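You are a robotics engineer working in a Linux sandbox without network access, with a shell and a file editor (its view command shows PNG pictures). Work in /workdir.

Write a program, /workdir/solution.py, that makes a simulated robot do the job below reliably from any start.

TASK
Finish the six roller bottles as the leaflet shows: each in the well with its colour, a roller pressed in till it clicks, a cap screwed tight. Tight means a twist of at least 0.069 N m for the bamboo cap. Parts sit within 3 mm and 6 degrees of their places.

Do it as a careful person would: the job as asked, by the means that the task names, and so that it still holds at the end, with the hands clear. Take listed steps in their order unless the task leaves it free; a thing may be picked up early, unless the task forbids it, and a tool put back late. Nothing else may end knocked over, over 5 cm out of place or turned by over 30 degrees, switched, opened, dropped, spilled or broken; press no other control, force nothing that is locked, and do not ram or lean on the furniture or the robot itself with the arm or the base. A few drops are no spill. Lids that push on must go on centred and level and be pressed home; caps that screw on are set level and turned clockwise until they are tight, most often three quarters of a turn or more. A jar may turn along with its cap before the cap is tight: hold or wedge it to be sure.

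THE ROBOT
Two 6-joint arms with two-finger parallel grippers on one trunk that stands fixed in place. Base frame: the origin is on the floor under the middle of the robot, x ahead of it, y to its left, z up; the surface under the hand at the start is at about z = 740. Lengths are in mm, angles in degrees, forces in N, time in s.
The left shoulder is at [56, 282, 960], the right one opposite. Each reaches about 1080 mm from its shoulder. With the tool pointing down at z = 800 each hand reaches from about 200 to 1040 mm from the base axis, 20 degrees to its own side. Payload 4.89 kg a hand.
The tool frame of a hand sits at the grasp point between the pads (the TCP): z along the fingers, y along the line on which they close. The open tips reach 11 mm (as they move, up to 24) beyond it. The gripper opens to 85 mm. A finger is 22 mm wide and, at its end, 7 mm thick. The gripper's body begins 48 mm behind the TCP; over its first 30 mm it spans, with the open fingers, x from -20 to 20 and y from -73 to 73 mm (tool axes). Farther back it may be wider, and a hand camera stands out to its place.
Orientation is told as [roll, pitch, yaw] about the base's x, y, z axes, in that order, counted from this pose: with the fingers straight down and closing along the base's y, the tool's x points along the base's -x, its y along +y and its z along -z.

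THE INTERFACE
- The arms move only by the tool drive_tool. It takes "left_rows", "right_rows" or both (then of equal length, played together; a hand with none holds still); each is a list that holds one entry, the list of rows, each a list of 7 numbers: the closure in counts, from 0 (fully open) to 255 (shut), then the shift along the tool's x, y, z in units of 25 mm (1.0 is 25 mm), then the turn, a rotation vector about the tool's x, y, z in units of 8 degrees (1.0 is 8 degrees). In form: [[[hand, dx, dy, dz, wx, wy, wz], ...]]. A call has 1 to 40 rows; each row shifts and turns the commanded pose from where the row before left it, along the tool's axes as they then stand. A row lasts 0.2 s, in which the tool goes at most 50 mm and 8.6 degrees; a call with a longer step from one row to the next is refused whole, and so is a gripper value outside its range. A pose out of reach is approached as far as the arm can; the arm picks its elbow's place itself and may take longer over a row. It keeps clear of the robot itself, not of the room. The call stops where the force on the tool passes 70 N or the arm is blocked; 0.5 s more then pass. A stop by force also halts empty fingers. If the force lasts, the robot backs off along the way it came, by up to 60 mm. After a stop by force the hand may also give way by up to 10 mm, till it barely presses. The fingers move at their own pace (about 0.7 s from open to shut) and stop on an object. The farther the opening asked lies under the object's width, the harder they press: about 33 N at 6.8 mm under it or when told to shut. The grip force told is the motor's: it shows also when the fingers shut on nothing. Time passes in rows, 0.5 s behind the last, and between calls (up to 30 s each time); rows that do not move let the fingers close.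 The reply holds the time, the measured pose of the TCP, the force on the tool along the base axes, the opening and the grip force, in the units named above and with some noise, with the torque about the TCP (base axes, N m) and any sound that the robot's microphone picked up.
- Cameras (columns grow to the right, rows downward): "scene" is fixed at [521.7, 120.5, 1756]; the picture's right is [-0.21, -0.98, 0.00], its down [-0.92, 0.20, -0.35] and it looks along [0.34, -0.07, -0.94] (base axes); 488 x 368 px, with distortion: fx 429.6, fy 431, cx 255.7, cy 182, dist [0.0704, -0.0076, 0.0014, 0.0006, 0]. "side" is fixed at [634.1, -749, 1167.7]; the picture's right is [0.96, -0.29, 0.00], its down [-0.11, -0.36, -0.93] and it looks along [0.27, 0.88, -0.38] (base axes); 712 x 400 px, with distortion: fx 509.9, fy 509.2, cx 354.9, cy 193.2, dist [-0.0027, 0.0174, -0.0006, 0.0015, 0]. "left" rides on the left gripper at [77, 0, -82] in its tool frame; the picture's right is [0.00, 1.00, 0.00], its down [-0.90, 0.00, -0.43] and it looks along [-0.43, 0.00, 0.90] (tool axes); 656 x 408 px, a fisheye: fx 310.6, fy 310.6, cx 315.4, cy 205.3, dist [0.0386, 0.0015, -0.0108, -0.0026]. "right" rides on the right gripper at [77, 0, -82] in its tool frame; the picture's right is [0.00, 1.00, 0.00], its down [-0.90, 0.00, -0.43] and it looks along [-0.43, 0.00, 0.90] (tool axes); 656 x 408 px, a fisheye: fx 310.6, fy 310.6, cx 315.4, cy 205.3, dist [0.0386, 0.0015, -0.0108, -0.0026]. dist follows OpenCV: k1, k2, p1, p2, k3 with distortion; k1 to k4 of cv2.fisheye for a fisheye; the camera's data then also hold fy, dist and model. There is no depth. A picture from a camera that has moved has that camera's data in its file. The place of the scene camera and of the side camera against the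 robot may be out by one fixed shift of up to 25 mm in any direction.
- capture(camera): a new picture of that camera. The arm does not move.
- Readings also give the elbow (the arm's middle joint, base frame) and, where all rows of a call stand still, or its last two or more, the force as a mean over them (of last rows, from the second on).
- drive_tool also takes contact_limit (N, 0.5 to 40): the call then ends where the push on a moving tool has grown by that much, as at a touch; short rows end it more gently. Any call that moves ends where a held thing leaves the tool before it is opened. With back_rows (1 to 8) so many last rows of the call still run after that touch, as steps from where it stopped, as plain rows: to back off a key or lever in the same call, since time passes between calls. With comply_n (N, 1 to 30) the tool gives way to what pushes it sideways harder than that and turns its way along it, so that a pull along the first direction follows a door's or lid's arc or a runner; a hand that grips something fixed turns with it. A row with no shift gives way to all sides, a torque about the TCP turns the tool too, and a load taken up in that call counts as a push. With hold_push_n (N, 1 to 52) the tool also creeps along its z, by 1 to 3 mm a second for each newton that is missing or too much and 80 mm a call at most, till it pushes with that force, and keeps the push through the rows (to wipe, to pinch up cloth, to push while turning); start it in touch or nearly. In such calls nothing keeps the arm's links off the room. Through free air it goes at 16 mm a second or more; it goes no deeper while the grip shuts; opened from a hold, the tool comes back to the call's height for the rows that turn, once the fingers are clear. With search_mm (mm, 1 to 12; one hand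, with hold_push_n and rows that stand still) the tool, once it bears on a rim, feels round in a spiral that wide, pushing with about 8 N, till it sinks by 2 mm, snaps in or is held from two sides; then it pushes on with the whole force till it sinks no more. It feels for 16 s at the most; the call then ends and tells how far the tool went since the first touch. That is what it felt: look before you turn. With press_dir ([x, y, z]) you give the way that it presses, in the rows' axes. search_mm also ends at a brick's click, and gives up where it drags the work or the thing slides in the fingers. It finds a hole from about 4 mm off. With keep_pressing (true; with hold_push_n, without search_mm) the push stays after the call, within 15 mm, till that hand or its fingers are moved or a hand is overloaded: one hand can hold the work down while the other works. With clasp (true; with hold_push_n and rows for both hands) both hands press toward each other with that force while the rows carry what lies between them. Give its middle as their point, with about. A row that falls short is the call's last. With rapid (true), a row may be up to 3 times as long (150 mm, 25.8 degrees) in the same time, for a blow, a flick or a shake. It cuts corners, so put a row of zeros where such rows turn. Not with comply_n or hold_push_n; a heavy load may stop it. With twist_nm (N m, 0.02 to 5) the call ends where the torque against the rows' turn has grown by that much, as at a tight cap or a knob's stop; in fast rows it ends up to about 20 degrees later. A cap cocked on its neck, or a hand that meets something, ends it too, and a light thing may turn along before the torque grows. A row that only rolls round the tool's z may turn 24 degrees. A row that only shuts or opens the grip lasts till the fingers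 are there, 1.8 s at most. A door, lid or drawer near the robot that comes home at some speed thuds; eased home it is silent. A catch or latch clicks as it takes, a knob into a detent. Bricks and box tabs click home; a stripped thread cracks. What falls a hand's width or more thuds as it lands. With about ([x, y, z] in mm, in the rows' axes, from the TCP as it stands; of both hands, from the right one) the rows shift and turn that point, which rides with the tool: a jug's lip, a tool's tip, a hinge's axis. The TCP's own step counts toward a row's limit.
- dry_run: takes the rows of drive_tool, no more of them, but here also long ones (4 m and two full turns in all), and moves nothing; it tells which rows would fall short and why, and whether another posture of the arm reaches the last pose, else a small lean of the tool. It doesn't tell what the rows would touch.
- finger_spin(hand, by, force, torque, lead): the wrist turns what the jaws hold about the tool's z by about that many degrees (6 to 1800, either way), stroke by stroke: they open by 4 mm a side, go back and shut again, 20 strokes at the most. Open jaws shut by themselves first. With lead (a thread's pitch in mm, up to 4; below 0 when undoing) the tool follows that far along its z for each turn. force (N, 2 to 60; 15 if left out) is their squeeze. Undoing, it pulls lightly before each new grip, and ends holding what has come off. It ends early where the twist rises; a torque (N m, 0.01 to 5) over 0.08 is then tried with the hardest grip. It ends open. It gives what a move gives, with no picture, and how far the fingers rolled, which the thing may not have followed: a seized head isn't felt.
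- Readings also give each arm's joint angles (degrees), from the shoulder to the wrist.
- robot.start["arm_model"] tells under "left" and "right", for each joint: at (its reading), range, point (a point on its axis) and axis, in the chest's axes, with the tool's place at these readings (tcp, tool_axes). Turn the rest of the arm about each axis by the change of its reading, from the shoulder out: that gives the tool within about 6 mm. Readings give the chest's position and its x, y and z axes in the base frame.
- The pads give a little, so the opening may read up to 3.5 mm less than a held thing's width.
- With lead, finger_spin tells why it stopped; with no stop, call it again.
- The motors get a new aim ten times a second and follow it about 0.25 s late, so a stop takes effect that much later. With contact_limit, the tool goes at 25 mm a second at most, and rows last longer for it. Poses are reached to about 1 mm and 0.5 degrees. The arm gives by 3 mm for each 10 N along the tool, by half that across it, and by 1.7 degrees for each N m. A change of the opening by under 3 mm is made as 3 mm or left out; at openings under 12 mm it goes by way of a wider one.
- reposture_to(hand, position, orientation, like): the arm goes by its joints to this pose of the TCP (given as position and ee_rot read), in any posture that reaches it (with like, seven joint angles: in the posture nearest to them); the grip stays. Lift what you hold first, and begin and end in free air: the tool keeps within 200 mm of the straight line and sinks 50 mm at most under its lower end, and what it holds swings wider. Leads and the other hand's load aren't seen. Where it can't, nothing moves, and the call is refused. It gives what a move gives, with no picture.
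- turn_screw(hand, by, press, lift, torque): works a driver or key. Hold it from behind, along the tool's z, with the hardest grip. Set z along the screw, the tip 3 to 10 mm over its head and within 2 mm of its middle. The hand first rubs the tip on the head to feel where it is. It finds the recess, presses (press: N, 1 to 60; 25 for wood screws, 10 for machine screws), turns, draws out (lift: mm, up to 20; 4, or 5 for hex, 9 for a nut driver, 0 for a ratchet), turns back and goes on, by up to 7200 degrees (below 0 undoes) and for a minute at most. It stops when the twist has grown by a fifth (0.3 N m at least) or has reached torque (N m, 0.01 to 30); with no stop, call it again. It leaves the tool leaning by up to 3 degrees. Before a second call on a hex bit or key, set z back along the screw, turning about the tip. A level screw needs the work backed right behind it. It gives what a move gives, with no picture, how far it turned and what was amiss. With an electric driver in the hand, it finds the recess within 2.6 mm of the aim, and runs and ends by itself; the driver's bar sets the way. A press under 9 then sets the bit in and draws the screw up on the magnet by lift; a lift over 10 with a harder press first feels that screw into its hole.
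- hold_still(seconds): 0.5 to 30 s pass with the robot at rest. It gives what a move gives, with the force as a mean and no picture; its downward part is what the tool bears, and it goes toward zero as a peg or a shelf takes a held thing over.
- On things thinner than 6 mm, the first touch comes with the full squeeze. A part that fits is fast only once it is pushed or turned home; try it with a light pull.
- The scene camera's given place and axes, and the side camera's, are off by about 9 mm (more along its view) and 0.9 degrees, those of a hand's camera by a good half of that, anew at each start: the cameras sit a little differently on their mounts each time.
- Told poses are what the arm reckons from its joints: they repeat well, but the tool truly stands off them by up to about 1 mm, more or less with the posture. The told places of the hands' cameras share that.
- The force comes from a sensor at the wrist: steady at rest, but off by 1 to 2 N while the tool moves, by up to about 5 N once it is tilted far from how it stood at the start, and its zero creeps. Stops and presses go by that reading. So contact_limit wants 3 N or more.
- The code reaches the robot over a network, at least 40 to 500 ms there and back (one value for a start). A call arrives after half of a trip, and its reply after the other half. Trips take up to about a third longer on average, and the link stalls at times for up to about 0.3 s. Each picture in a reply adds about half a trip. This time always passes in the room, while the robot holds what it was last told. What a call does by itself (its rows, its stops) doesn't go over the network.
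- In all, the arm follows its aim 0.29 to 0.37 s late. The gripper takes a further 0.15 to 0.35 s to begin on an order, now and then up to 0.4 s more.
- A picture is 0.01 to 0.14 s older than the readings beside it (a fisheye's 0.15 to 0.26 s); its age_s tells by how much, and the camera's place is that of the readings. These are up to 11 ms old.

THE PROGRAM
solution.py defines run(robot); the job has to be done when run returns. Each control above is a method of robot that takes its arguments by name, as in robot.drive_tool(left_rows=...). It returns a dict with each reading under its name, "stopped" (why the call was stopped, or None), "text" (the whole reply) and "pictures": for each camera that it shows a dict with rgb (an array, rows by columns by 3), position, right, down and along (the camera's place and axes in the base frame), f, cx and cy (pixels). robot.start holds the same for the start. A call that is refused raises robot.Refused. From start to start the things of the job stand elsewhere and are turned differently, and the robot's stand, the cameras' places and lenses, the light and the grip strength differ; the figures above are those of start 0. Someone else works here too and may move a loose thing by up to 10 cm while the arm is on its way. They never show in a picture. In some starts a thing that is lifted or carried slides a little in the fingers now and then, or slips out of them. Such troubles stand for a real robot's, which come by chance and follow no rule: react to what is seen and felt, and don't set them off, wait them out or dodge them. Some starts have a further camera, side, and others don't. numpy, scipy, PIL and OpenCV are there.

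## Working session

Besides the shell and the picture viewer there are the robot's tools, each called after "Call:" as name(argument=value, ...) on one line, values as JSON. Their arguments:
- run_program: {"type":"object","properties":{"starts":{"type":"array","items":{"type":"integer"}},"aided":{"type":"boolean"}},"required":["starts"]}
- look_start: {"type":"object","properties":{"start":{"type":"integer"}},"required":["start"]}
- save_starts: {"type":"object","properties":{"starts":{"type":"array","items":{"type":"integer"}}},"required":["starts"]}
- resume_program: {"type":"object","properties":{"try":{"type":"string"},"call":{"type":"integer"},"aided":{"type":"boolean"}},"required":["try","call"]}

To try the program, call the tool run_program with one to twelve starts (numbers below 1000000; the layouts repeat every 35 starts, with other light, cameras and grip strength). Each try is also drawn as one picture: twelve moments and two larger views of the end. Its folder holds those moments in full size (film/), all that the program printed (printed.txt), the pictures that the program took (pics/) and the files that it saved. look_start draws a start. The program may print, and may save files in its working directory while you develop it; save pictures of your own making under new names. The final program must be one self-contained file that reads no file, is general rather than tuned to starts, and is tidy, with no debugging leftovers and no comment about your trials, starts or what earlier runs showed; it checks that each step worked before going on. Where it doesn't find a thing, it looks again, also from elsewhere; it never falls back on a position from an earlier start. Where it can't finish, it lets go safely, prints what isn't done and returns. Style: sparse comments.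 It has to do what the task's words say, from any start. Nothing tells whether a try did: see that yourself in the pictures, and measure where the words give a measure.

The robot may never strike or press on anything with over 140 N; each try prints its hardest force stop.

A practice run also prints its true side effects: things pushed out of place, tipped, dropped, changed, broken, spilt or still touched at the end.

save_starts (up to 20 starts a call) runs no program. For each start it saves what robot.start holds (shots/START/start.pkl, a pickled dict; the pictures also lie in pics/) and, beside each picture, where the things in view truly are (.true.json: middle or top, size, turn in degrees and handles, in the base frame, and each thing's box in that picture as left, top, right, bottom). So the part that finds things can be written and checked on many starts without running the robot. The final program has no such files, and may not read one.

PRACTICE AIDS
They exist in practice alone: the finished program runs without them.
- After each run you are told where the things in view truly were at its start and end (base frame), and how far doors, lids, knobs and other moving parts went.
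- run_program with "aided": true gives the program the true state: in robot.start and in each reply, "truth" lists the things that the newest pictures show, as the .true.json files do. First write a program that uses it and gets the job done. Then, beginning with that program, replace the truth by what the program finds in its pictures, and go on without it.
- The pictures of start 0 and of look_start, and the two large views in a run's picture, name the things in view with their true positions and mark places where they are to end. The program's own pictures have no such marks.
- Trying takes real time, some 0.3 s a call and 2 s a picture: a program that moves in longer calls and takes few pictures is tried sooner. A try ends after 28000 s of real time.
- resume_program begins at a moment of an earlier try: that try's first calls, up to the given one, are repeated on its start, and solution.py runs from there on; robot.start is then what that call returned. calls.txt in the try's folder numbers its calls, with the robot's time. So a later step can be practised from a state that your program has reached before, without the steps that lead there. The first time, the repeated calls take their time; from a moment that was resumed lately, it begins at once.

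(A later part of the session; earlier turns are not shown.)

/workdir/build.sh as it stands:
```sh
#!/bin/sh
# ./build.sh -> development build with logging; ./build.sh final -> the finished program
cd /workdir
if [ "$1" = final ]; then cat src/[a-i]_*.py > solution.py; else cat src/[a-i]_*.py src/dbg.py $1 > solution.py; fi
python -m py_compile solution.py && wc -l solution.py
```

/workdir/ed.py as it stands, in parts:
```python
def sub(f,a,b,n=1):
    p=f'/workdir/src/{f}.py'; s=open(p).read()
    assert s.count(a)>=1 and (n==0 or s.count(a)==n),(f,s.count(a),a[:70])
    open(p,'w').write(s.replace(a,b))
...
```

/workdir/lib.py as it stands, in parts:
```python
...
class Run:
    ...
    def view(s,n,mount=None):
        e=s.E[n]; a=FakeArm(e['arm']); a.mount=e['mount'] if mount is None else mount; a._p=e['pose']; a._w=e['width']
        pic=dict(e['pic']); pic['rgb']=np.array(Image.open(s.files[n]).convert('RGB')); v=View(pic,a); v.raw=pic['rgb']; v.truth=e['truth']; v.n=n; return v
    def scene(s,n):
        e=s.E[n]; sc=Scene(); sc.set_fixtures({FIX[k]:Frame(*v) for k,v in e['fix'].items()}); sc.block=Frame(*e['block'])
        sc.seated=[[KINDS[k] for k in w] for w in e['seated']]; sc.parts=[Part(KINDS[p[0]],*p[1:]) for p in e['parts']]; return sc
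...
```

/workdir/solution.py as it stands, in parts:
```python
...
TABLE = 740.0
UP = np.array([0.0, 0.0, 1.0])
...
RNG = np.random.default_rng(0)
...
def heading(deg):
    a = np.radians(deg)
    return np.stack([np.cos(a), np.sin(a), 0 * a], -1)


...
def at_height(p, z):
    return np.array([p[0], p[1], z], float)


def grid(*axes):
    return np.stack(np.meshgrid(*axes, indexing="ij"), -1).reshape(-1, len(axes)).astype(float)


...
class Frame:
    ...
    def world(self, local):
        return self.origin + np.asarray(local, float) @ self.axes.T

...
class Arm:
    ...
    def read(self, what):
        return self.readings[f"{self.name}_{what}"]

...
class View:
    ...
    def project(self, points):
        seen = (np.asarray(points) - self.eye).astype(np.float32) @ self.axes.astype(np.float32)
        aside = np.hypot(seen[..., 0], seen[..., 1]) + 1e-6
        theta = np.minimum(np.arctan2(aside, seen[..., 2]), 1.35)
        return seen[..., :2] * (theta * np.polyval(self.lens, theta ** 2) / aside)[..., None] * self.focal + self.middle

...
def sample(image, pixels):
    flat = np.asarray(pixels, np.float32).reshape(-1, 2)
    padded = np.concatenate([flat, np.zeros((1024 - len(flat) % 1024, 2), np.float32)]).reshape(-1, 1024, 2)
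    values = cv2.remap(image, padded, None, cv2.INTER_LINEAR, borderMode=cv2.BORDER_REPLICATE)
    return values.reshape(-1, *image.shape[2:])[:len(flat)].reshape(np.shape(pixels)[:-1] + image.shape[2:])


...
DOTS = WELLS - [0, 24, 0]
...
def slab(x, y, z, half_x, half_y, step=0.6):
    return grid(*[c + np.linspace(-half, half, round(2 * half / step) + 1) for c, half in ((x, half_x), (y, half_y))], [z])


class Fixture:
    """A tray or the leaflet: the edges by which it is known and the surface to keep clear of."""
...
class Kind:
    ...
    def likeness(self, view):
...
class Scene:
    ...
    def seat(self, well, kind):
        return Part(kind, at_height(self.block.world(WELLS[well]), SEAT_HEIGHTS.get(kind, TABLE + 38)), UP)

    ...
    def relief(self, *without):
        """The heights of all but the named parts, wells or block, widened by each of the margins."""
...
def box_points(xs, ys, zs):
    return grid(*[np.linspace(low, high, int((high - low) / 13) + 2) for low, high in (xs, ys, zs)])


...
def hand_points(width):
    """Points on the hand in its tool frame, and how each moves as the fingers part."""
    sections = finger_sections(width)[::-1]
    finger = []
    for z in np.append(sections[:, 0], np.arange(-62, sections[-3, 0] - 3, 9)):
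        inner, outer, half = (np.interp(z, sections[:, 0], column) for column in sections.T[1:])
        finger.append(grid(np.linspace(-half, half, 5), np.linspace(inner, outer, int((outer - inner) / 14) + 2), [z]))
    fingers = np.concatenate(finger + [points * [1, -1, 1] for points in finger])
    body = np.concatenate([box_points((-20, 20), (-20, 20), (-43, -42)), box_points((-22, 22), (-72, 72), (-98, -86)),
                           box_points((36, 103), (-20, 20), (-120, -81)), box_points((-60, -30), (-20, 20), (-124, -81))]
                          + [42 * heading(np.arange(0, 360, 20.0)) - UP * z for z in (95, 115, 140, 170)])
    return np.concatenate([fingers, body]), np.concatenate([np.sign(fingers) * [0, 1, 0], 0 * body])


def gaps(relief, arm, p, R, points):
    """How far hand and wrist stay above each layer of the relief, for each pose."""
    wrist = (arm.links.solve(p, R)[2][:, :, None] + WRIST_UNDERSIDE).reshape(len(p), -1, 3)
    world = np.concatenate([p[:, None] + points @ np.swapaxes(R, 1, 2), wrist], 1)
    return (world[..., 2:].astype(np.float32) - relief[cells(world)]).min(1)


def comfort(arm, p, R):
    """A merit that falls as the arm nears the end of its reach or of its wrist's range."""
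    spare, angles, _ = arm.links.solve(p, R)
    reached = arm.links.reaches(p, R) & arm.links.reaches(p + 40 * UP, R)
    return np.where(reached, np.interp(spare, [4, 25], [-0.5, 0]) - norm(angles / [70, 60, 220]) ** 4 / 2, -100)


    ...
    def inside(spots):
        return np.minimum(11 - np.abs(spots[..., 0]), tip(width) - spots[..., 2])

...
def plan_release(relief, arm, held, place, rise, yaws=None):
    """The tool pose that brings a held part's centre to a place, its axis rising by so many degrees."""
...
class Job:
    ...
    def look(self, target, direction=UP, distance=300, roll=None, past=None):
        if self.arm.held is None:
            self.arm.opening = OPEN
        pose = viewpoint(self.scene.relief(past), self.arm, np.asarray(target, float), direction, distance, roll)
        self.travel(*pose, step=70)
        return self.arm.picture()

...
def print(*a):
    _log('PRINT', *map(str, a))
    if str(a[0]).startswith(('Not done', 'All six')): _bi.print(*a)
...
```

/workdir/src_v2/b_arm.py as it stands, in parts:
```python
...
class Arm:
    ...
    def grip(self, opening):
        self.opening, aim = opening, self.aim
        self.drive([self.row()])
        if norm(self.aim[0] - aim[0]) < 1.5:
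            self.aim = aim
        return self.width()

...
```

```bash
cd /workdir && cat src/i_job.py
```

```text
# ---------------------------------------------------------------- the job

TIGHT = 0.1  # N m: the 0.069 asked for, plus room for the noise of the sensor
WALL = 910  # farther to the left of the right tray, the arm's joints would meet the wall
TROUBLES = (Setback, ValueError, IndexError)  # a fit that degenerates is tried again like any setback


class Job:
    def __init__(self, robot):
        readings = dict(robot.start)
        self.left, self.right = self.arms = [Arm(robot, name, readings) for name in ("left", "right")]
        self.arm = self.right
        self.scene = Scene()
        self.home = None
        self.order = list(BOTTLES)
        self.failures = []

    # ---- moving

    def travel(self, p, R, **pace):
        self.arm.go(*route(self.scene.relief(), self.arm, p, R), **pace)

    def above(self, p, R, least=0):
        """The place over p at which the hand and its load clear everything."""
        room = gaps(self.scene.relief(), self.arm, p[None], R[None], self.arm.points())[0, 3]
        p = p + UP * np.clip(22 - room, least, 130)
        for _ in range(10):
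            if self.arm.links.solve(p, R)[0] < 4:
                p = p - 3 * unit((p - self.arm.links.base) * [1, 1, 0])
        return p

    def rise(self, least=0):
        p, R = self.arm.aim
        self.arm.go((self.above(p, R, least), R), step=20)

    def park(self):
        self.arm.opening = OPEN
        self.travel(*self.arm.rest, step=70)

    def use(self, arm):
        if arm is not self.arm:
            self.park()
            self.arm = arm

    def nearer(self, point):
        return min(self.arms, key=lambda arm: norm(point - arm.links.base) - 100 * (arm is self.arm))

    # ---- looking

    def look(self, target, direction=UP, distance=300, roll=None, past=None):
        if self.arm.held is None:
            self.arm.opening = OPEN
        pose = viewpoint(self.scene.relief(past), self.arm, np.asarray(target, float), direction, distance, roll)
        self.travel(*pose, step=70)
        return self.arm.picture()

    def note_fixtures(self, frames):
        self.scene.set_fixtures(frames)
        self.left.links.wall = self.scene.fixtures[RIGHT_TRAY].origin[1] + WALL

    def overview(self):
        """Finds the trays, the leaflet and the block from high up."""
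        self.use(self.left)
        views = []
        for y, yaw in ((330, 0), (120, -15), (-80, -25)):
            self.travel(np.array([730, y, 1080]) + RNG.uniform(-25, 25, 3), tool_axes(0, -5, yaw), step=70)
            views.append(self.arm.picture())
        self.note_fixtures({LEFT_TRAY: LEFT_TRAY.find(views[:2]), LEAFLET: LEAFLET.find(views),
                            RIGHT_TRAY: RIGHT_TRAY.find(views[1:])})
        self.scene.block = find_block(views)

    def calibrate(self, arm):
        self.use(arm)
        middle = at_height(self.scene.block.origin, BLOCK_TOP)
        back = unit((arm.links.base - middle) * [1, 1, 0])
        aside = np.cross(UP, back)
        views = [self.look(middle, UP + lean, distance, roll) for lean, distance, roll in (
            (0.5 * aside, 250, -100), (0.8 * back, 250, 0), (-0.5 * aside, 250, 70), (0 * UP, 320, 150))]
        self.scene.block = find_block(views[-1:], (), middle, 130)
        self.scene.block = calibrate(arm, views, self.scene.block)
        self.order = dot_colours(views, self.scene.block)

    def locate_block(self):
        """Measures where the block stands now, looking from the side of its dots."""
        scene = self.scene
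        for distance in (240, 380, 240, 240):
            known = scene.block
            view = self.look(at_height(known.origin, BLOCK_TOP), UP - 0.5 * known.axes[:, 1], distance)
            block = track_block(view, known, self.order)
            if block is None:
                with suppress(Setback):
                    block = track_block(view, find_block([view], self.order, known.origin, 150), self.order)
            scene.block = block or known
            if block and distance < 300 and norm(block.origin - known.origin) < 50:
                return view
        raise Setback("the block was not found")

    def survey(self, arm):
        """Lists the loose parts on that arm's side of the table."""
        self.use(arm)
        tray_kind = LEFT_TRAY if arm is self.left else RIGHT_TRAY
        middle = at_height(self.scene.fixtures[tray_kind].origin, TABLE)
        offsets = np.array([(-190, -200), (-20, -170), (130, -90), (150, 110), (0, 0), (-30, 150), (-170, 20)])
        views = [self.look(middle + at_height(offset * [1, arm.side] + RNG.uniform(-20, 20, 2), 0), UP - [0.12, 0, 0], 280)
                 for offset in offsets]
        self.note_fixtures({kind: kind.find(views, self.scene.fixtures[kind]) for kind in (tray_kind, LEAFLET)})
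        self.scene.refresh(views, middle - [30, 50 * arm.side, 0], (330, 360))

    def inspect(self, part):
        """Measures a part from close by, and follows it if it has been moved; None if it is gone."""
        kind, spot, views = part.kind, part.centre, []
        part.score *= 0.7
        distance = 240 if kind in BOTTLES else 175
        self.use(self.nearer(spot))
        for attempt in range(4):
            back = unit((self.arm.links.base - spot) * [1, 1, 0])
            lean = unit(part.axis * [1, 1, 0] + 0.05 * back)
            lean = np.cross(UP, lean) if kind is not CAP else lean
            lean = lean * np.sign(lean @ back + 1e-6) * (-1) ** attempt * (0.4 if kind is ROLLER else 0.75)
            slants = lean, -lean * (0.9 if kind is CAP else 0.2)
            views = views[:1] + [self.look(spot, UP + slant, distance, past=part) for slant in slants]
            self.scene.forget(part)
            self.scene.refresh(views, spot, 125, kind)
            found = [other for other in self.scene.loose(kind) if norm(other.centre - spot) < 130]
            if not found:
                break
            part = min(found, key=lambda other: norm(other.centre - spot))
            if norm(part.centre - spot) > 25 or min(part.match([view], 1.5) for view in views) < 0.3 * part.score:
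                spot, views = part.centre, []
            elif part.lead > 0.08 * part.score or attempt > 1:
                return part
        return None

    # ---- taking and leaving parts

    def find(self, kind):
        """A freshly measured loose part of this kind; the clear, near and untried ones come first."""
        def rank(part):
            return part.centre[0] + 400 * len(self.failed_at(part)) - 4000 * min(part.score, 0.3)

        first = self.left if kind in BOTTLES else self.right
        for arm in (None, first, self.arms[first is self.left]):
            if arm:
                self.survey(arm)
            for _ in range(8):
                if self.scene.loose(kind) and (part := self.inspect(min(self.scene.loose(kind), key=rank))):
                    return part
        raise Setback(f"no {kind.name} was found")

    def failed_at(self, part):
        return [R for centre, R in self.failures if norm(centre - part.centre) < 8]

    def best_grasp(self, part, *ignored):
        relief, grasps = self.scene.relief(part, *ignored), []
        for _, arm, by_ends in product(range(3), sorted(self.arms, key=lambda arm: arm is not self.arm), (False, True)):
            if not (by_ends and abs(part.axis[2]) > 0.5):
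                grasps.append(plan_grasp(relief, arm, part, by_ends, self.failed_at(part)))
                if grasps[-1].merit > 5.5:
                    break
        return max(grasps, key=lambda grasp: grasp.merit)

    def obstacle(self, part, grasp):
        """A neighbour that has to go before the part can be taken well, if there is one."""
        for other in self.scene.parts:
            if (grasp.merit < 3 and 0 < norm(other.centre - part.centre) < 75
                    and self.best_grasp(part, other).merit > grasp.merit + 1.5 and self.best_grasp(other).merit > 3):
                return other
        return None

    def fetch(self, kind):
        """Ends with a part of this kind in the hand, held so that it can be mounted."""
        if self.arm.held is not None:
            self.set_down()
        wanted = self.find(kind)
        for _ in range(5):
            part, grasp = wanted, self.best_grasp(wanted)
            if other := self.obstacle(wanted, grasp):
                part = self.inspect(other) or wanted
                grasp = self.best_grasp(part)
            self.pick(part, grasp)
            if grasp.direct and part is wanted:
                return
            moved = self.set_down()
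            wanted = self.inspect(moved if part is wanted else wanted) or self.find(kind)
        raise Setback(f"the {kind.name} could not be taken the right way round")

    def pick(self, part, grasp):
        self.failures.append((part.centre, grasp.R))
        if grasp.merit < -3:
            raise Setback(f"there is no room to take the {part.kind.name}")
        self.use(grasp.arm)
        arm, p, R = grasp.arm, grasp.p, grasp.R
        arm.opening = grasp.opening
        self.travel(self.above(p, R, 30), R)
        room = gaps(self.scene.relief(), arm, p[None], R[None], arm.points())[0, 2]
        arm.go((p + UP * np.clip(6 - room, 12, 60), R), step=25, settle=1)
        short = arm.lower(p - UP * np.clip(2 - grasp.bite, 0, 1.5))
        if short > max(grasp.bite, 2.5):
            raise Setback(f"the fingers met something beside the {part.kind.name}")
        p, R = arm.pose()
        axis = part.axis @ R
        by_ends = abs(axis[1]) > 0.7
        arm.grip(0)
        self.scene.forget(part)
        arm.held = Part(part.kind, (part.centre - p) @ R * [1, 0, 1], axis * ([0, 1, 0] if by_ends else [1, 0, 1]))
        arm.last_seen = part
        arm.check_grip()
        self.rise(30)
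        arm.check_grip()
        self.failures = [failure for failure in self.failures if norm(failure[0] - part.centre) >= 8]

    def set_down(self):
        """Lays the held part on free table, or stands it there if it is held from above."""
        arm, held = self.arm, self.arm.held
        rise = 0 if abs(held.axis[2]) < 0.87 else -90 * np.sign(held.axis[2])
        for last_try in (False, True):
            relief = self.scene.relief()
            place = spare_spot(relief, arm) + UP * (held.kind.half if rise else held.kind.radius)
            p, R = plan_release(relief, arm, held, place, rise)
            self.travel(self.above(p, R, 35), R)
            arm.check_grip()
            short = arm.lower(p - UP)
            p, R = arm.pose()
            part = Part(held.kind, p + R @ held.centre, R @ held.axis, 0.2)
            self.scene.parts.append(part)  # after an early touch, this marks the place as taken
            if short < 8 or last_try:
                break
            self.rise(20)
        arm.release()
        self.rise(20)
        return part

    # ---- the steps of the leaflet

    def mount(self, well, kind):
        """Sets a bottle into its well, or a roller or a cap loosely onto its bottle."""
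        self.fetch(kind)
        arm, scene = self.arm, self.scene
        entry, rest = kind.entry
        arm.sounds = ""
        for attempt in range(2):
            p, R = plan_release(scene.relief(well), arm, arm.held, scene.seat(well, kind).centre, 90)
            self.travel(self.above(p, R, entry + 25), R)
            view = arm.picture()
            arm.check_grip()
            block = track_block(view, scene.block, self.order)
            if block is None:
                self.locate_block()
            else:
                scene.block = block
            yaw = azimuth(R[:, 1]) - 90
            p, R = plan_release(scene.relief(well), arm, arm.held, scene.seat(well, kind).centre, 90, [yaw])
            if angle(R @ arm.held.axis, UP) > 3:
                raise Setback(f"the {kind.name} has turned in the fingers")
            if block is None:
                self.travel(self.above(p, R, entry + 25), R)
            arm.go((p + UP * (entry + 6), R), step=25)
            arm.lower(p + UP * (rest - 3))
            if arm.pose()[0][2] - p[2] > rest + 3.5:
                arm.push(8, search_mm=4)
            arm.check_grip()
            if arm.pose()[0][2] - p[2] < rest + 3.5 or "snap" in arm.sounds:
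                arm.last_seen = scene.seat(well, kind)
                arm.release()
                scene.add_seated(well, kind)
                self.rise(20)
                return
            self.rise(entry)
        raise Setback(f"the {kind.name} did not go in")

    def missing(self, well):
        """Gives up the topmost part of a well for lost, unless it is the block that has moved."""
        scene = self.scene
        part = scene.seat(well, scene.seated[well][-1])
        self.free_hand()
        self.locate_block()
        if norm(scene.seat(well, part.kind).centre - part.centre) > 5:
            raise Setback("the block has moved")
        scene.seated[well].pop()
        self.arm.lost = part
        raise Setback(f"the {part.kind.name} is not in its place")

    def take_out(self, well, height, axis):
        """Lifts the topmost part of a well off again because it sits badly."""
        kind = self.scene.seated[well].pop()
        part = Part(kind, self.scene.seat(well, kind).centre + height * UP, axis)
        self.scene.parts.append(part)
        self.pick(part, self.best_grasp(part))
        raise Setback(f"the {kind.name} sat badly")

    def seat_bottle(self, well):
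        kind, scene = self.order[well], self.scene
        if not scene.seated[well]:
            self.mount(well, kind)
        for _ in range(2):
            view = self.look(scene.seat(well, kind).centre, UP - 0.6 * scene.block.axes[:, 1], 230)
            scene.block = track_block(view, scene.block, self.order) or scene.block
            bottle = scene.seat(well, kind)
            if bottle.fill(view) > 0.5:
                if Part(kind, bottle.centre, -UP).match([view], 1.5) > bottle.match([view], 1.5) + 0.05:
                    self.take_out(well, 0, -UP)
                return
            self.locate_block()
        self.missing(well)

    def over_well(self, well, opening, roll):
        """Brings the hand over a well, pointing down; gives the place for the finger tips at the table."""
        arm = self.arm
        arm.opening = opening
        p = at_height(self.scene.block.world(WELLS[well]), TABLE + tip(opening))
        R = arm.links.axes(p, [0, 0, roll])
        self.travel(p + UP * 118, R)
        return p, R

    def feel(self, well, height):
        """Sets the shut fingers on what stands in a well; tells how far its top is over that height."""
        p, R = self.over_well(well, 0, self.arm.links.solve(*self.arm.aim)[1][2])
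        self.arm.grip(0)
        self.arm.go((p + UP * (height + 12), R), step=25, settle=1)
        return self.arm.lower(p + UP * (height - 6)) - 6

    def press_roller(self, well):
        if ROLLER in self.scene.seated[well]:
            self.locate_block()
        else:
            self.mount(well, ROLLER)
        excess = self.feel(well, 85)
        if excess < -4.5:
            self.missing(well)
        for force in (28, 50):
            if excess < 4.5 and "snap" not in self.arm.sounds:
                self.arm.push(force)
        self.rise(20)
        if "snap" not in self.arm.sounds and excess > 3:
            self.take_out(well, excess, UP)

    @contextmanager
    def holding(self, well):
        """Keeps a bottle from turning with the left hand, which reaches in under the right one."""
        hand, block = self.left, self.scene.block
        ahead = block.axes[:, 1] * np.sign(block.axes[0, 1])
        R = tool_axes(0, -51, azimuth(ahead))
        p = at_height(block.world(WELLS[well]), TABLE + 42) - 15 * R[:, 2]
        before = p - 40 * ahead + 18 * UP
        hand.opening = 28
        try:
            hand.go((before, R))
            if hand.lower(p) > 4 or abs(hand.grip(0) - 19.5) > 2.5:
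                raise Setback("the left hand missed the bottle")
            yield
        finally:
            hand.grip(28)
            hand.follow([(hand.aim[0] + before - p, hand.aim[1])], step=15)
            hand.follow([hand.rest])

    def screw_cap(self, well):
        if CAP not in self.scene.seated[well]:
            self.mount(well, CAP)
        self.use(self.right)
        self.locate_block()
        arm = self.arm
        p, R = self.over_well(well, 31, -160)
        if arm.lower(p + UP * 74) > 3:
            raise Setback("the fingers met the cap")

        def take_cap():
            if abs(arm.grip(0) - 20) > 2.5:
                self.missing(well)

        def turn_back(height):
            arm.grip(28)
            arm.go((p + UP * height, R), swing=24)

        # A light push keeps the bottle still while the cap runs down its thread.
        for rows, height in (13, 72), (13, 72), (6, 73):
            take_cap()
            arm.drive([arm.row()] * 3 + [arm.row(spin=24 * UP)] * rows, hold_push_n=10)
            arm.unload()
            turn_back(height)
        with self.holding(well):
            firm = 0
            for degrees in (45, 37, 52, 41, 56, 33, 48, 60, 45):
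                arm.grip(0)
                firm += arm.twist(degrees) >= TIGHT
                turn_back(73)
                if firm == 2:
                    break
        self.rise(25)
        if firm < 2:
            raise Setback("the cap is not tight yet")
        if abs(self.feel(well, 90.5)) > 2.5:
            raise Setback("the cap is not fully down")
        self.rise(20)

    # ---- the block

    def take_block(self, frames, stations):
        scene = self.scene
        reliefs = [scene.relief(scene.block)] + [scene.relief(scene.block, *range(6))] * len(frames)
        merit, arm, poses = max((plan_block_grasp(reliefs, arm, frames, stations) for arm in self.arms),
                                key=lambda plan: plan[0] + 0.3 * (plan[1] is self.arm))
        if merit < -4:
            raise Setback("there is no room to take the block")
        self.use(arm)
        p, R = poses[0]
        arm.opening = 72
        self.travel(self.above(p, R), R)
        arm.go((p + 28 * UP, R), step=25, settle=1)
        if arm.lower(p) > 4 or abs(arm.grip(0) - 2 * BLOCK_HALF[1]) > 4:
            raise Setback("the fingers missed the block")
        return poses

    def bring_block(self):
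        self.locate_block()
        scene = self.scene
        self.home = self.home or scene.block
        relief = scene.relief(scene.block)
        goal = work_place(relief, scene.block)
        (p0, R0), (p, R) = self.take_block([scene.block, goal], np.arange(-40, 41, 10))
        arm = self.arm
        arm.load = (scene.block.world(slab(0, 0, TABLE - 5, *BLOCK_HALF, 12)) - p0) @ R0
        try:
            self.rise()
            self.travel(self.above(p, R), R, step=35, swing=12)
            arm.lower(p - UP)
            if arm.width() > 50:
                scene.block = goal
        finally:
            arm.load = None
        arm.grip(76)
        self.rise()
        if scene.block is not goal:
            raise Setback("the block slipped out")

    def return_block(self):
        self.locate_block()
        scene = self.scene
        for _ in range(3):
            if norm(scene.block.origin - self.home.origin) < 25 and abs(wrap(scene.block.yaw - self.home.yaw)) < 12:
                return
            frames = plan_slide(scene.relief(scene.block, *range(6)), scene.block, self.home)
            poses = self.take_block(frames, [-112, -104, -96, -88, 88, 96, 104, 112])
            self.arm.follow(poses[1:], step=15, swing=6)
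            self.arm.grip(72)
            scene.block = frames[-1]
            self.rise()
            self.locate_block()
        raise Setback("the block is not back in its place")

    # ---- the whole

    def free_hand(self):
        arm = self.arm
        arm.unload()
        if arm.held is None and arm.opening == 0:
            arm.release()
        self.rise(10)
        if arm.held is not None:
            self.set_down()

    def recover(self):
        """Frees the hand after a setback and looks for what may have been dropped."""
        arm = self.arm
        self.free_hand()
        if arm.lost is not None:
            lost, arm.lost = arm.lost, None
            for spot in (at_height(arm.aim[0], TABLE), at_height(lost.centre, TABLE)):
                views = [self.look(spot, UP + [lean, 0, 0], 270) for lean in (-0.35, 0.2)]
                self.scene.refresh(views, spot, 170)

    def insist(self, what, step, *args, tries=6):
        for _ in range(tries):
            try:
                step(*args)
                return True
            except TROUBLES as trouble:
                print(f"{what}: {trouble}")
            for _ in range(3):
                with suppress(*TROUBLES):
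                    self.recover()
                    break
        return False

    def work(self):
        """Does the job and gives a list of what is not done."""
        for step, *args in ((self.overview,), (self.calibrate, self.left), (self.survey, self.left),
                            (self.calibrate, self.right), (self.survey, self.right), (self.bring_block,)):
            if not self.insist("getting ready", step, *args, tries=4):
                return ["all six bottles"]
        undone, wells = [], list(range(6))
        for name, step in ("seating", self.seat_bottle), ("roller", self.press_roller), ("cap", self.screw_cap):
            for well in list(wells):
                what = f"{self.order[well].name}, {name}"
                if not self.insist(what, step, well, tries=8):
                    undone.append(what)
                    wells.remove(well)
        if not self.insist("putting the block back", self.return_block, tries=3):
            undone.append("putting the block back")
        return undone


def run(robot):
    job = Job(robot)
    undone = job.work()
    job.insist("clearing the hand", job.park, tries=3)
    print("Not done: " + "; ".join(undone) if undone else "All six bottles are finished.")
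```

```bash
cd /workdir && awk 'length>120 {print FILENAME": "FNR": "$0}' src/[a-i]_*.py; cat ed.py; cat > unused.py <<'E'
import ast,re,sys,collections
src=open('solution.py').read()
t=ast.parse(src)
names=collections.Counter(re.findall(r'[A-Za-z_]\w*',src))
for n in ast.walk(t):
    if isinstance(n,(ast.FunctionDef,ast.ClassDef)) and names[n.name]<2: print('def',n.name)
    if isinstance(n,(ast.Import,ast.ImportFrom)):
        for a in n.names:
            if names[a.asname or a.name]<2: print('imp',a.name)
    if isinstance(n,ast.Name) and isinstance(n.ctx,ast.Store) and names[n.id]<2: print('name',n.id,n.lineno)
    if isinstance(n,ast.Attribute) and isinstance(n.ctx,ast.Store) and names[n.attr]<2: print('attr',n.attr,n.lineno)
for f in ast.walk(t):
    if isinstance(f,ast.FunctionDef):
        st={n.id for n in ast.walk(f) if isinstance(n,ast.Name) and isinstance(n.ctx,ast.Store)}|{a.arg for a in f.args.args}
        ld={n.id for n in ast.walk(f) if isinstance(n,ast.Name) and isinstance(n.ctx,ast.Load)}
        u=st-ld-{'_','self'}
        if u: print(f.name,f.lineno,u)
E
./build.sh final; python unused.py
```

```text
src/a_core.py: 132:         spare = np.min([self.UPPER + self.FORE - stretch, self.wall - outward.max(-1), self.CROSSING + outward.min(-1)], 0)
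src/d_block.py: 65:     colours = sum(sample(kind.likeness(view), pixel) > 0.25 for kind, pixel in zip(order, view.project(block.world(DOTS))))
src/e_fixed.py: 38:     return grid(*[c + np.linspace(-half, half, round(2 * half / step) + 1) for c, half in ((x, half_x), (y, half_y))], [z])
src/e_fixed.py: 75:     return Fixture("leaflet", prints @ lean + [UP * TABLE, UP * 0], slab(165, 0, 1, 165, 211) @ lean + UP * TABLE, (-200, 420))
src/f_parts.py: 8:     return (np.interp(stations, *zip(*profile)) * heading(np.arange(spokes) * 360 / spokes) + stations * UP).reshape(-1, 3)
src/g_scene.py: 55:         return [self.seat(well, kind) for well, kinds in enumerate(self.seated) for kind in kinds if well not in without]
src/h_plan.py: 22:                            box_points((36, 103), (-20, 20), (-120, -81)), box_points((-60, -30), (-20, 20), (-124, -81))]
src/h_plan.py: 120:         lack = np.sum(np.clip([(np.abs(slant) - 51) / 8, 10 * across - 1, 2.5 - bite, 3 - span / 2, inside(foot).max(1)], 0, None), 0)
src/h_plan.py: 141:         yaws = 180 * RNG.integers(0, 2, count) + RNG.uniform(-1, 1, count) ** (1 if upright else 3) * (90 if upright else 45)
src/h_plan.py: 193:         merits.append(comfort(arm, *pose) + gaps(relief, arm, *pose, hand_points(70)[0]).clip(-5, 1) @ [2, 0.3, 0.2, 0.05])
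src/i_job.py: 106:         views = [self.look(middle + at_height(offset * [1, arm.side] + RNG.uniform(-20, 20, 2), 0), UP - [0.12, 0, 0], 280)
def sub(f,a,b,n=1):
    p=f'/workdir/src/{f}.py'; s=open(p).read()
    assert s.count(a)>=1 and (n==0 or s.count(a)==n),(f,s.count(a),a[:70])
    open(p,'w').write(s.replace(a,b))
def between(f,a,b,new):
    p=f'/workdir/src/{f}.py'; s=open(p).read(); assert s.count(a)==1,(f,s.count(a),a)
    i=s.index(a); j=s.index(b,i+len(a)) if b else len(s)
    open(p,'w').write(s[:i]+new+s[j:])
1621 solution.py
def __post_init__
mount 1350 {'attempt'}
```

```bash
cd /workdir && cat > e11.py <<'E'
from ed import *
sub('a_core',"""        spare = np.min([self.UPPER + self.FORE - stretch, self.wall - outward.max(-1), self.CROSSING + outward.min(-1)], 0)
        return spare, angles, joints
""","""        spares = self.UPPER + self.FORE - stretch, self.wall - outward.max(-1), self.CROSSING + outward.min(-1)
        return np.min(spares, 0), angles, joints
""")
sub('d_block',"""    colours = sum(sample(kind.likeness(view), pixel) > 0.25 for kind, pixel in zip(order, view.project(block.world(DOTS))))
""","""    dots = view.project(block.world(DOTS))
    colours = sum(sample(kind.likeness(view), pixel) > 0.25 for kind, pixel in zip(order, dots))
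""")
sub('e_fixed',"""    return grid(*[c + np.linspace(-half, half, round(2 * half / step) + 1) for c, half in ((x, half_x), (y, half_y))], [z])
""","""    xs, ys = (np.linspace(-half, half, round(2 * half / step) + 1) for half in (half_x, half_y))
    return grid(x + xs, y + ys, [z])
""")
sub('e_fixed',"""    return Fixture("leaflet", prints @ lean + [UP * TABLE, UP * 0], slab(165, 0, 1, 165, 211) @ lean + UP * TABLE, (-200, 420))
""","""    sheet = slab(165, 0, 1, 165, 211) @ lean + UP * TABLE
    return Fixture("leaflet", prints @ lean + [UP * TABLE, UP * 0], sheet, (-200, 420))
""")
sub('f_parts',"""    return (np.interp(stations, *zip(*profile)) * heading(np.arange(spokes) * 360 / spokes) + stations * UP).reshape(-1, 3)
""","""    radii = np.interp(stations, *zip(*profile))
    return (radii * heading(np.arange(spokes) * 360 / spokes) + stations * UP).reshape(-1, 3)
""")
sub('g_scene',"""        return [self.seat(well, kind) for well, kinds in enumerate(self.seated) for kind in kinds if well not in without]
""","""        return [self.seat(well, kind) for well, kinds in enumerate(self.seated) if well not in without
                for kind in kinds]
""")
sub('h_plan',"""    body = np.concatenate([box_points((-20, 20), (-20, 20), (-43, -42)), box_points((-22, 22), (-72, 72), (-98, -86)),
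                           box_points((36, 103), (-20, 20), (-120, -81)), box_points((-60, -30), (-20, 20), (-124, -81))]
                          + [42 * heading(np.arange(0, 360, 20.0)) - UP * z for z in (95, 115, 140, 170)])
""","""    palm = [box_points((-20, 20), (-20, 20), (-43, -42)), box_points((-22, 22), (-72, 72), (-98, -86))]
    camera = [box_points((36, 103), (-20, 20), (-120, -81)), box_points((-60, -30), (-20, 20), (-124, -81))]
    shaft = [42 * heading(np.arange(0, 360, 20.0)) - UP * z for z in (95, 115, 140, 170)]
    body = np.concatenate(palm + camera + shaft)
""")
sub('h_plan',"""        lack = np.sum(np.clip([(np.abs(slant) - 51) / 8, 10 * across - 1, 2.5 - bite, 3 - span / 2, inside(foot).max(1)], 0, None), 0)
""","""        faults = (np.abs(slant) - 51) / 8, 10 * across - 1, 2.5 - bite, 3 - span / 2, inside(foot).max(1)
        lack = np.clip(faults, 0, None).sum(0)
""")
sub('h_plan',"""        yaws = 180 * RNG.integers(0, 2, count) + RNG.uniform(-1, 1, count) ** (1 if upright else 3) * (90 if upright else 45)
        starts = np.column_stack([yaws, 30 * RNG.uniform(-1, 1, count) ** 3,
                                  RNG.uniform([-58, kind.grip[0], -8, 2, 1], [58, kind.grip[1], 8, 12, 7], (count, 5))])
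""","""        flips, skews = RNG.integers(0, 2, count), RNG.uniform(-1, 1, count)
        yaws = 180 * flips + (90 * skews if upright else 45 * skews ** 3)
        starts = np.column_stack([yaws, 30 * RNG.uniform(-1, 1, count) ** 3,
                                  RNG.uniform([-58, kind.grip[0], -8, 2, 1], [58, kind.grip[1], 8, 12, 7], (count, 5))])
""")
sub('h_plan',"""        merits.append(comfort(arm, *pose) + gaps(relief, arm, *pose, hand_points(70)[0]).clip(-5, 1) @ [2, 0.3, 0.2, 0.05])
""","""        room = gaps(relief, arm, *pose, hand_points(70)[0])
        merits.append(comfort(arm, *pose) + room.clip(-5, 1) @ [2, 0.3, 0.2, 0.05])
""")
sub('i_job',"""        views = [self.look(middle + at_height(offset * [1, arm.side] + RNG.uniform(-20, 20, 2), 0), UP - [0.12, 0, 0], 280)
                 for offset in offsets]
""","""        offsets = offsets * [1, arm.side] + RNG.uniform(-20, 20, offsets.shape)
        views = [self.look(middle + at_height(offset, 0), UP - [0.12, 0, 0], 280) for offset in offsets]
""")
sub('i_job',"""        for attempt in range(2):
            p, R = plan_release(scene.relief(well)""","""        for _ in range(2):
            p, R = plan_release(scene.relief(well)""")
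s=open('src/b_arm.py').read().rstrip('\n')+'\n'; open('src/b_arm.py','w').write(s)
E
python e11.py && awk 'length>120 {print FILENAME": "FNR": "$0}' src/[a-i]_*.py; ./build.sh final; python unused.py; grep -n '#' solution.py; cat src/dbg.py
```

```text
1628 solution.py
def __post_init__
30:# ---------------------------------------------------------------- geometry
110:    CROSSING = 280.0  # farther over the middle, the wrist would meet the other hand at rest
152:# ---------------------------------------------------------------- arms
290:# ---------------------------------------------------------------- pictures
385:# ---------------------------------------------------------------- the block
481:# ---------------------------------------------------------------- trays and leaflet
563:# ---------------------------------------------------------------- loose parts
595:    profile: tuple  # station and radius, from foot to top
596:    grip: tuple  # the stations between which the pads can hold it
597:    bare: tuple  # the station that the pads must leave bare for mounting, and how far to the sides
598:    entry: tuple  # how far over its final height it meets its seat, and may be let go
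601:    hollow: int = 0  # 1 if the top is open, -1 if the foot is
614:        if self is CAP:  # in glare, bamboo fades to pale yellow
624:            like = cv2.dilate(like, np.ones((3, 3)))  # colour fades a pixel inside the outline
784:# ---------------------------------------------------------------- what is known of the table
811:        # Far from the trays the table is not searched and counts as taken.
899:# ---------------------------------------------------------------- planning
1059:    merit += 3 * (R[:, 0] @ held.axis).clip(-1, 0.3)  # a top that points at the robot is hard to take again
1123:# ---------------------------------------------------------------- the job
1125:TIGHT = 0.1  # N m: the 0.069 asked for, plus room for the noise of the sensor
1126:WALL = 910  # farther to the left of the right tray, the arm's joints would meet the wall
1127:TROUBLES = (Setback, ValueError, IndexError)  # a fit that degenerates is tried again like any setback
1140:    # ---- moving
1170:    # ---- looking
1256:    # ---- taking and leaving parts
1347:            self.scene.parts.append(part)  # after an early touch, this marks the place as taken
1355:    # ---- the steps of the leaflet
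1496:        # A light push keeps the bottle still while the cap runs down its thread.
1517:    # ---- the block
1572:    # ---- the whole


# ---- development logging (not part of the final program)
import pickle as _pk, time as _tm, traceback as _tb, builtins as _bi
_LOG = open('log.txt', 'w', buffering=1); _VF = open('views.pkl', 'wb'); _ST = dict(calls=0, views=0, depth=0, t=0, truth=None)
def _f(x):
    if isinstance(x, Part): return f"<{x.kind.name} {_f(x.centre)} ax{np.round(x.axis, 2).tolist()} s{x.score:.2f} l{x.lead:.2f}>"
    if isinstance(x, Kind): return x.name
    if isinstance(x, Arm): return x.name
    if isinstance(x, View): return f"v{x.n}"
    if isinstance(x, Frame): return f"F({x.origin[0]:.1f},{x.origin[1]:.1f},{x.yaw:.1f})"
    if isinstance(x, Grasp): return f"G(m{x.merit:.1f} {x.arm.name} {_f(x.p)} {_f(x.R)} o{x.opening:.0f} b{x.bite:.1f} d{int(x.direct)})"
    if isinstance(x, np.ndarray) and x.shape == (3, 3): return 'R' + str(np.round(Rotation.from_matrix(x @ TOOL_DOWN).as_euler('xyz', degrees=True)).astype(int).tolist()).replace(' ', '')
    if isinstance(x, np.ndarray): return str(np.round(x.astype(float), 1).tolist()).replace(' ', '') if x.size < 12 else 'arr'
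    if isinstance(x, (list, tuple)): return '[' + ','.join(map(_f, x)) + ']' if len(x) < 25 else 'list'
    if isinstance(x, (float, np.floating)): return f"{x:.2f}"
    return str(x)
def _log(*a): _LOG.write(f"{_ST['calls']:4d} " + ' ' * _ST['depth'] + ' '.join(x if isinstance(x, str) else _f(x) for x in a) + '\n')
def _wrap(owner, name, after=None, enter=True):
    fn = getattr(owner, name) if owner else globals()[name]
    def w(*a, **k):
        if enter: _log(name, *a[bool(owner):])
        _ST['depth'] += 1
        try: r = fn(*a, **k)
        except Setback as e:
            if not getattr(e, 'seen', 0): e.seen = 1; _log('!!', name, str(e))
            raise
        finally: _ST['depth'] -= 1
        if after: _log(' =' + name, *after(r, *a))
        return r
    setattr(owner, name, w) if owner else globals().__setitem__(name, w)
def _near(c):
    T = [t for t in _ST['truth'] or [] if t['name'] != 'bottle block']
    if not T: return ''
    t = min(T, key=lambda t: norm(c - t['centre'])); return f"TRUE {t['name']} err{_f(c - t['centre'])} tilt{t['tilt']}" if norm(c - t['centre']) < 25 else ''
def _blk(f):
    T = [t for t in _ST['truth'] or [] if t['name'] == 'bottle block']
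    return f"err{_f((f.origin - T[0]['centre'])[:2])}" if T and f else ''
def print(*a):
    _log('PRINT', *map(str, a))
    if str(a[0]).startswith(('Not done', 'All six')): _bi.print(*a)
def _picture(self):
    r = self.robot.capture(camera=self.name); pic = dict(r['pictures'][self.name]); v = View(pic, self)
    _ST['calls'] += 1; v.n = _ST['views']; _ST['views'] += 1; _ST['truth'] = r.get('truth')
    pic['rgb'] = None; sc = _ST['job'].scene
    _pk.dump(dict(call=_ST['calls'], arm=self.name, pose=self.pose(), width=self.width(), pic=pic, truth=r.get('truth'), mount=self.mount,
        held=self.held and (self.held.kind.name, self.held.centre, self.held.axis), block=sc.block and (sc.block.origin, sc.block.yaw),
        fix={k.name: (f.origin, f.yaw) for k, f in sc.fixtures.items()}, seated=[[k.name for k in s] for s in sc.seated],
        parts=[(p.kind.name, p.centre, p.axis, p.score, p.lead) for p in sc.parts]), _VF); _VF.flush()
    return v
Arm.picture = _picture
_DL = open('drive.txt', 'w', buffering=1)
class _Robot:
    def __init__(s, r): s.r = r
    def __getattr__(s, n): return getattr(s.r, n)
    def drive_tool(s, **k):
        _ST['calls'] += 1; r = s.r.drive_tool(**k); h = 'left' if 'left_rows' in k else 'right'
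        _DL.write(f"{_ST['calls']} t{r['time']} {h[0]} n{len(k[h + '_rows'][0])} {[(a, b) for a, b in k.items() if 'rows' not in a and 'dir' not in a]} " + ' '.join(str(np.array(r[f'{h}_{x}']).tolist()).replace(' ', '') for x in ('position', 'ee_rot', 'force', 'wrist_torque', 'grip_width')) + f" {r['stopped'] or ''} {r.get('heard') or ''}\n")
        if r.get('heard'): _log('HEARD', str(r['heard']))
        if r['stopped'] and 'as was asked' not in r['stopped']: _log('STOP', r['stopped'][:110])
        a = getattr(_ST.get('job'), h, None)
        if a and a.held is not None and r.get('truth'):
            p, R = np.array(r[h + '_position']), tool_axes(*r[h + '_ee_rot']); key = a.held.kind.name.split()[0] if a.held.kind in BOTTLES else 'steel' if a.held.kind is ROLLER else 'bamboo'
            T = [((np.array(t['centre']) - p) @ R - a.held.centre, t['tilt']) for t in r['truth'] if key in t['name']]
            if T:
                d, tilt = min(T, key=lambda t: norm(t[0])); tilt -= angle(R @ a.held.axis, UP); old = _ST.get('slip')
                if norm(d) < 25 and (old is None or old[0] is not a.held or norm(old[1] - d) > 1.8 or abs(old[2] - tilt) > 3):
                    _log('INHAND' if old is None or old[0] is not a.held else 'SLIP', d, f'tilt{tilt:.0f} down', -R[2]); _ST['slip'] = a.held, d, tilt
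        return r
for _n in ('overview', 'fetch', 'mount', 'seat_bottle', 'press_roller', 'screw_cap', 'bring_block', 'return_block', 'recover'): _wrap(Job, _n)
_wrap(Job, 'calibrate', lambda r, j, a: (j.scene.block, a.mount, [k.name[:2] for k in j.order]))
_wrap(Job, 'survey', lambda r, j, a: (list(j.scene.fixtures.values()), '\n' + '\n'.join('          ' + _f(p) for p in j.scene.parts)))
_wrap(Job, 'locate_block', lambda r, j: (j.scene.block,), False)
_wrap(Job, 'inspect', lambda r, j, p: (r, f"v{_ST['views'] - 1}", r and _near(r.centre)))
_wrap(Job, 'pick', lambda r, j, *a: (j.arm.held, j.arm.width()))
_wrap(Job, 'set_down', lambda r, j: (r,), False)
_wrap(Job, 'take_block', lambda r, j, *a: (j.arm, r[0], r[-1]), False)
_wrap(Arm, 'lower', lambda r, a, p: (p, r), False)
_wrap(Arm, 'push', lambda r, a, f: (f, a.pose()[0]), False)
_wrap(Arm, 'twist', lambda r, a, d: (r, a.pose()[0]), False)
_wrap(Job, 'feel', lambda r, *a: (r,), False)
_wrap(None, 'track_block', lambda r, v, *b: (v, r, _blk(r)), False)
_init = Job.__init__
def _jinit(self, robot): _init(self, robot); _ST['job'] = self
Job.__init__ = _jinit
_run = run
def run(robot):
    t, c = _tm.time(), _tm.process_time()
    try: _run(_Robot(robot))
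    except Exception: _log(_tb.format_exc()); _bi.print(_tb.format_exc()[-600:])
    _log(f"real {_tm.time() - t:.0f} cpu {_tm.process_time() - c:.0f} rss {__import__('resource').getrusage(0).ru_maxrss // 1000}")
```

```bash
cd /workdir && ./build.sh final && rm -rf src_v3 && cp -r src src_v3
```

```text
1628 solution.py
```

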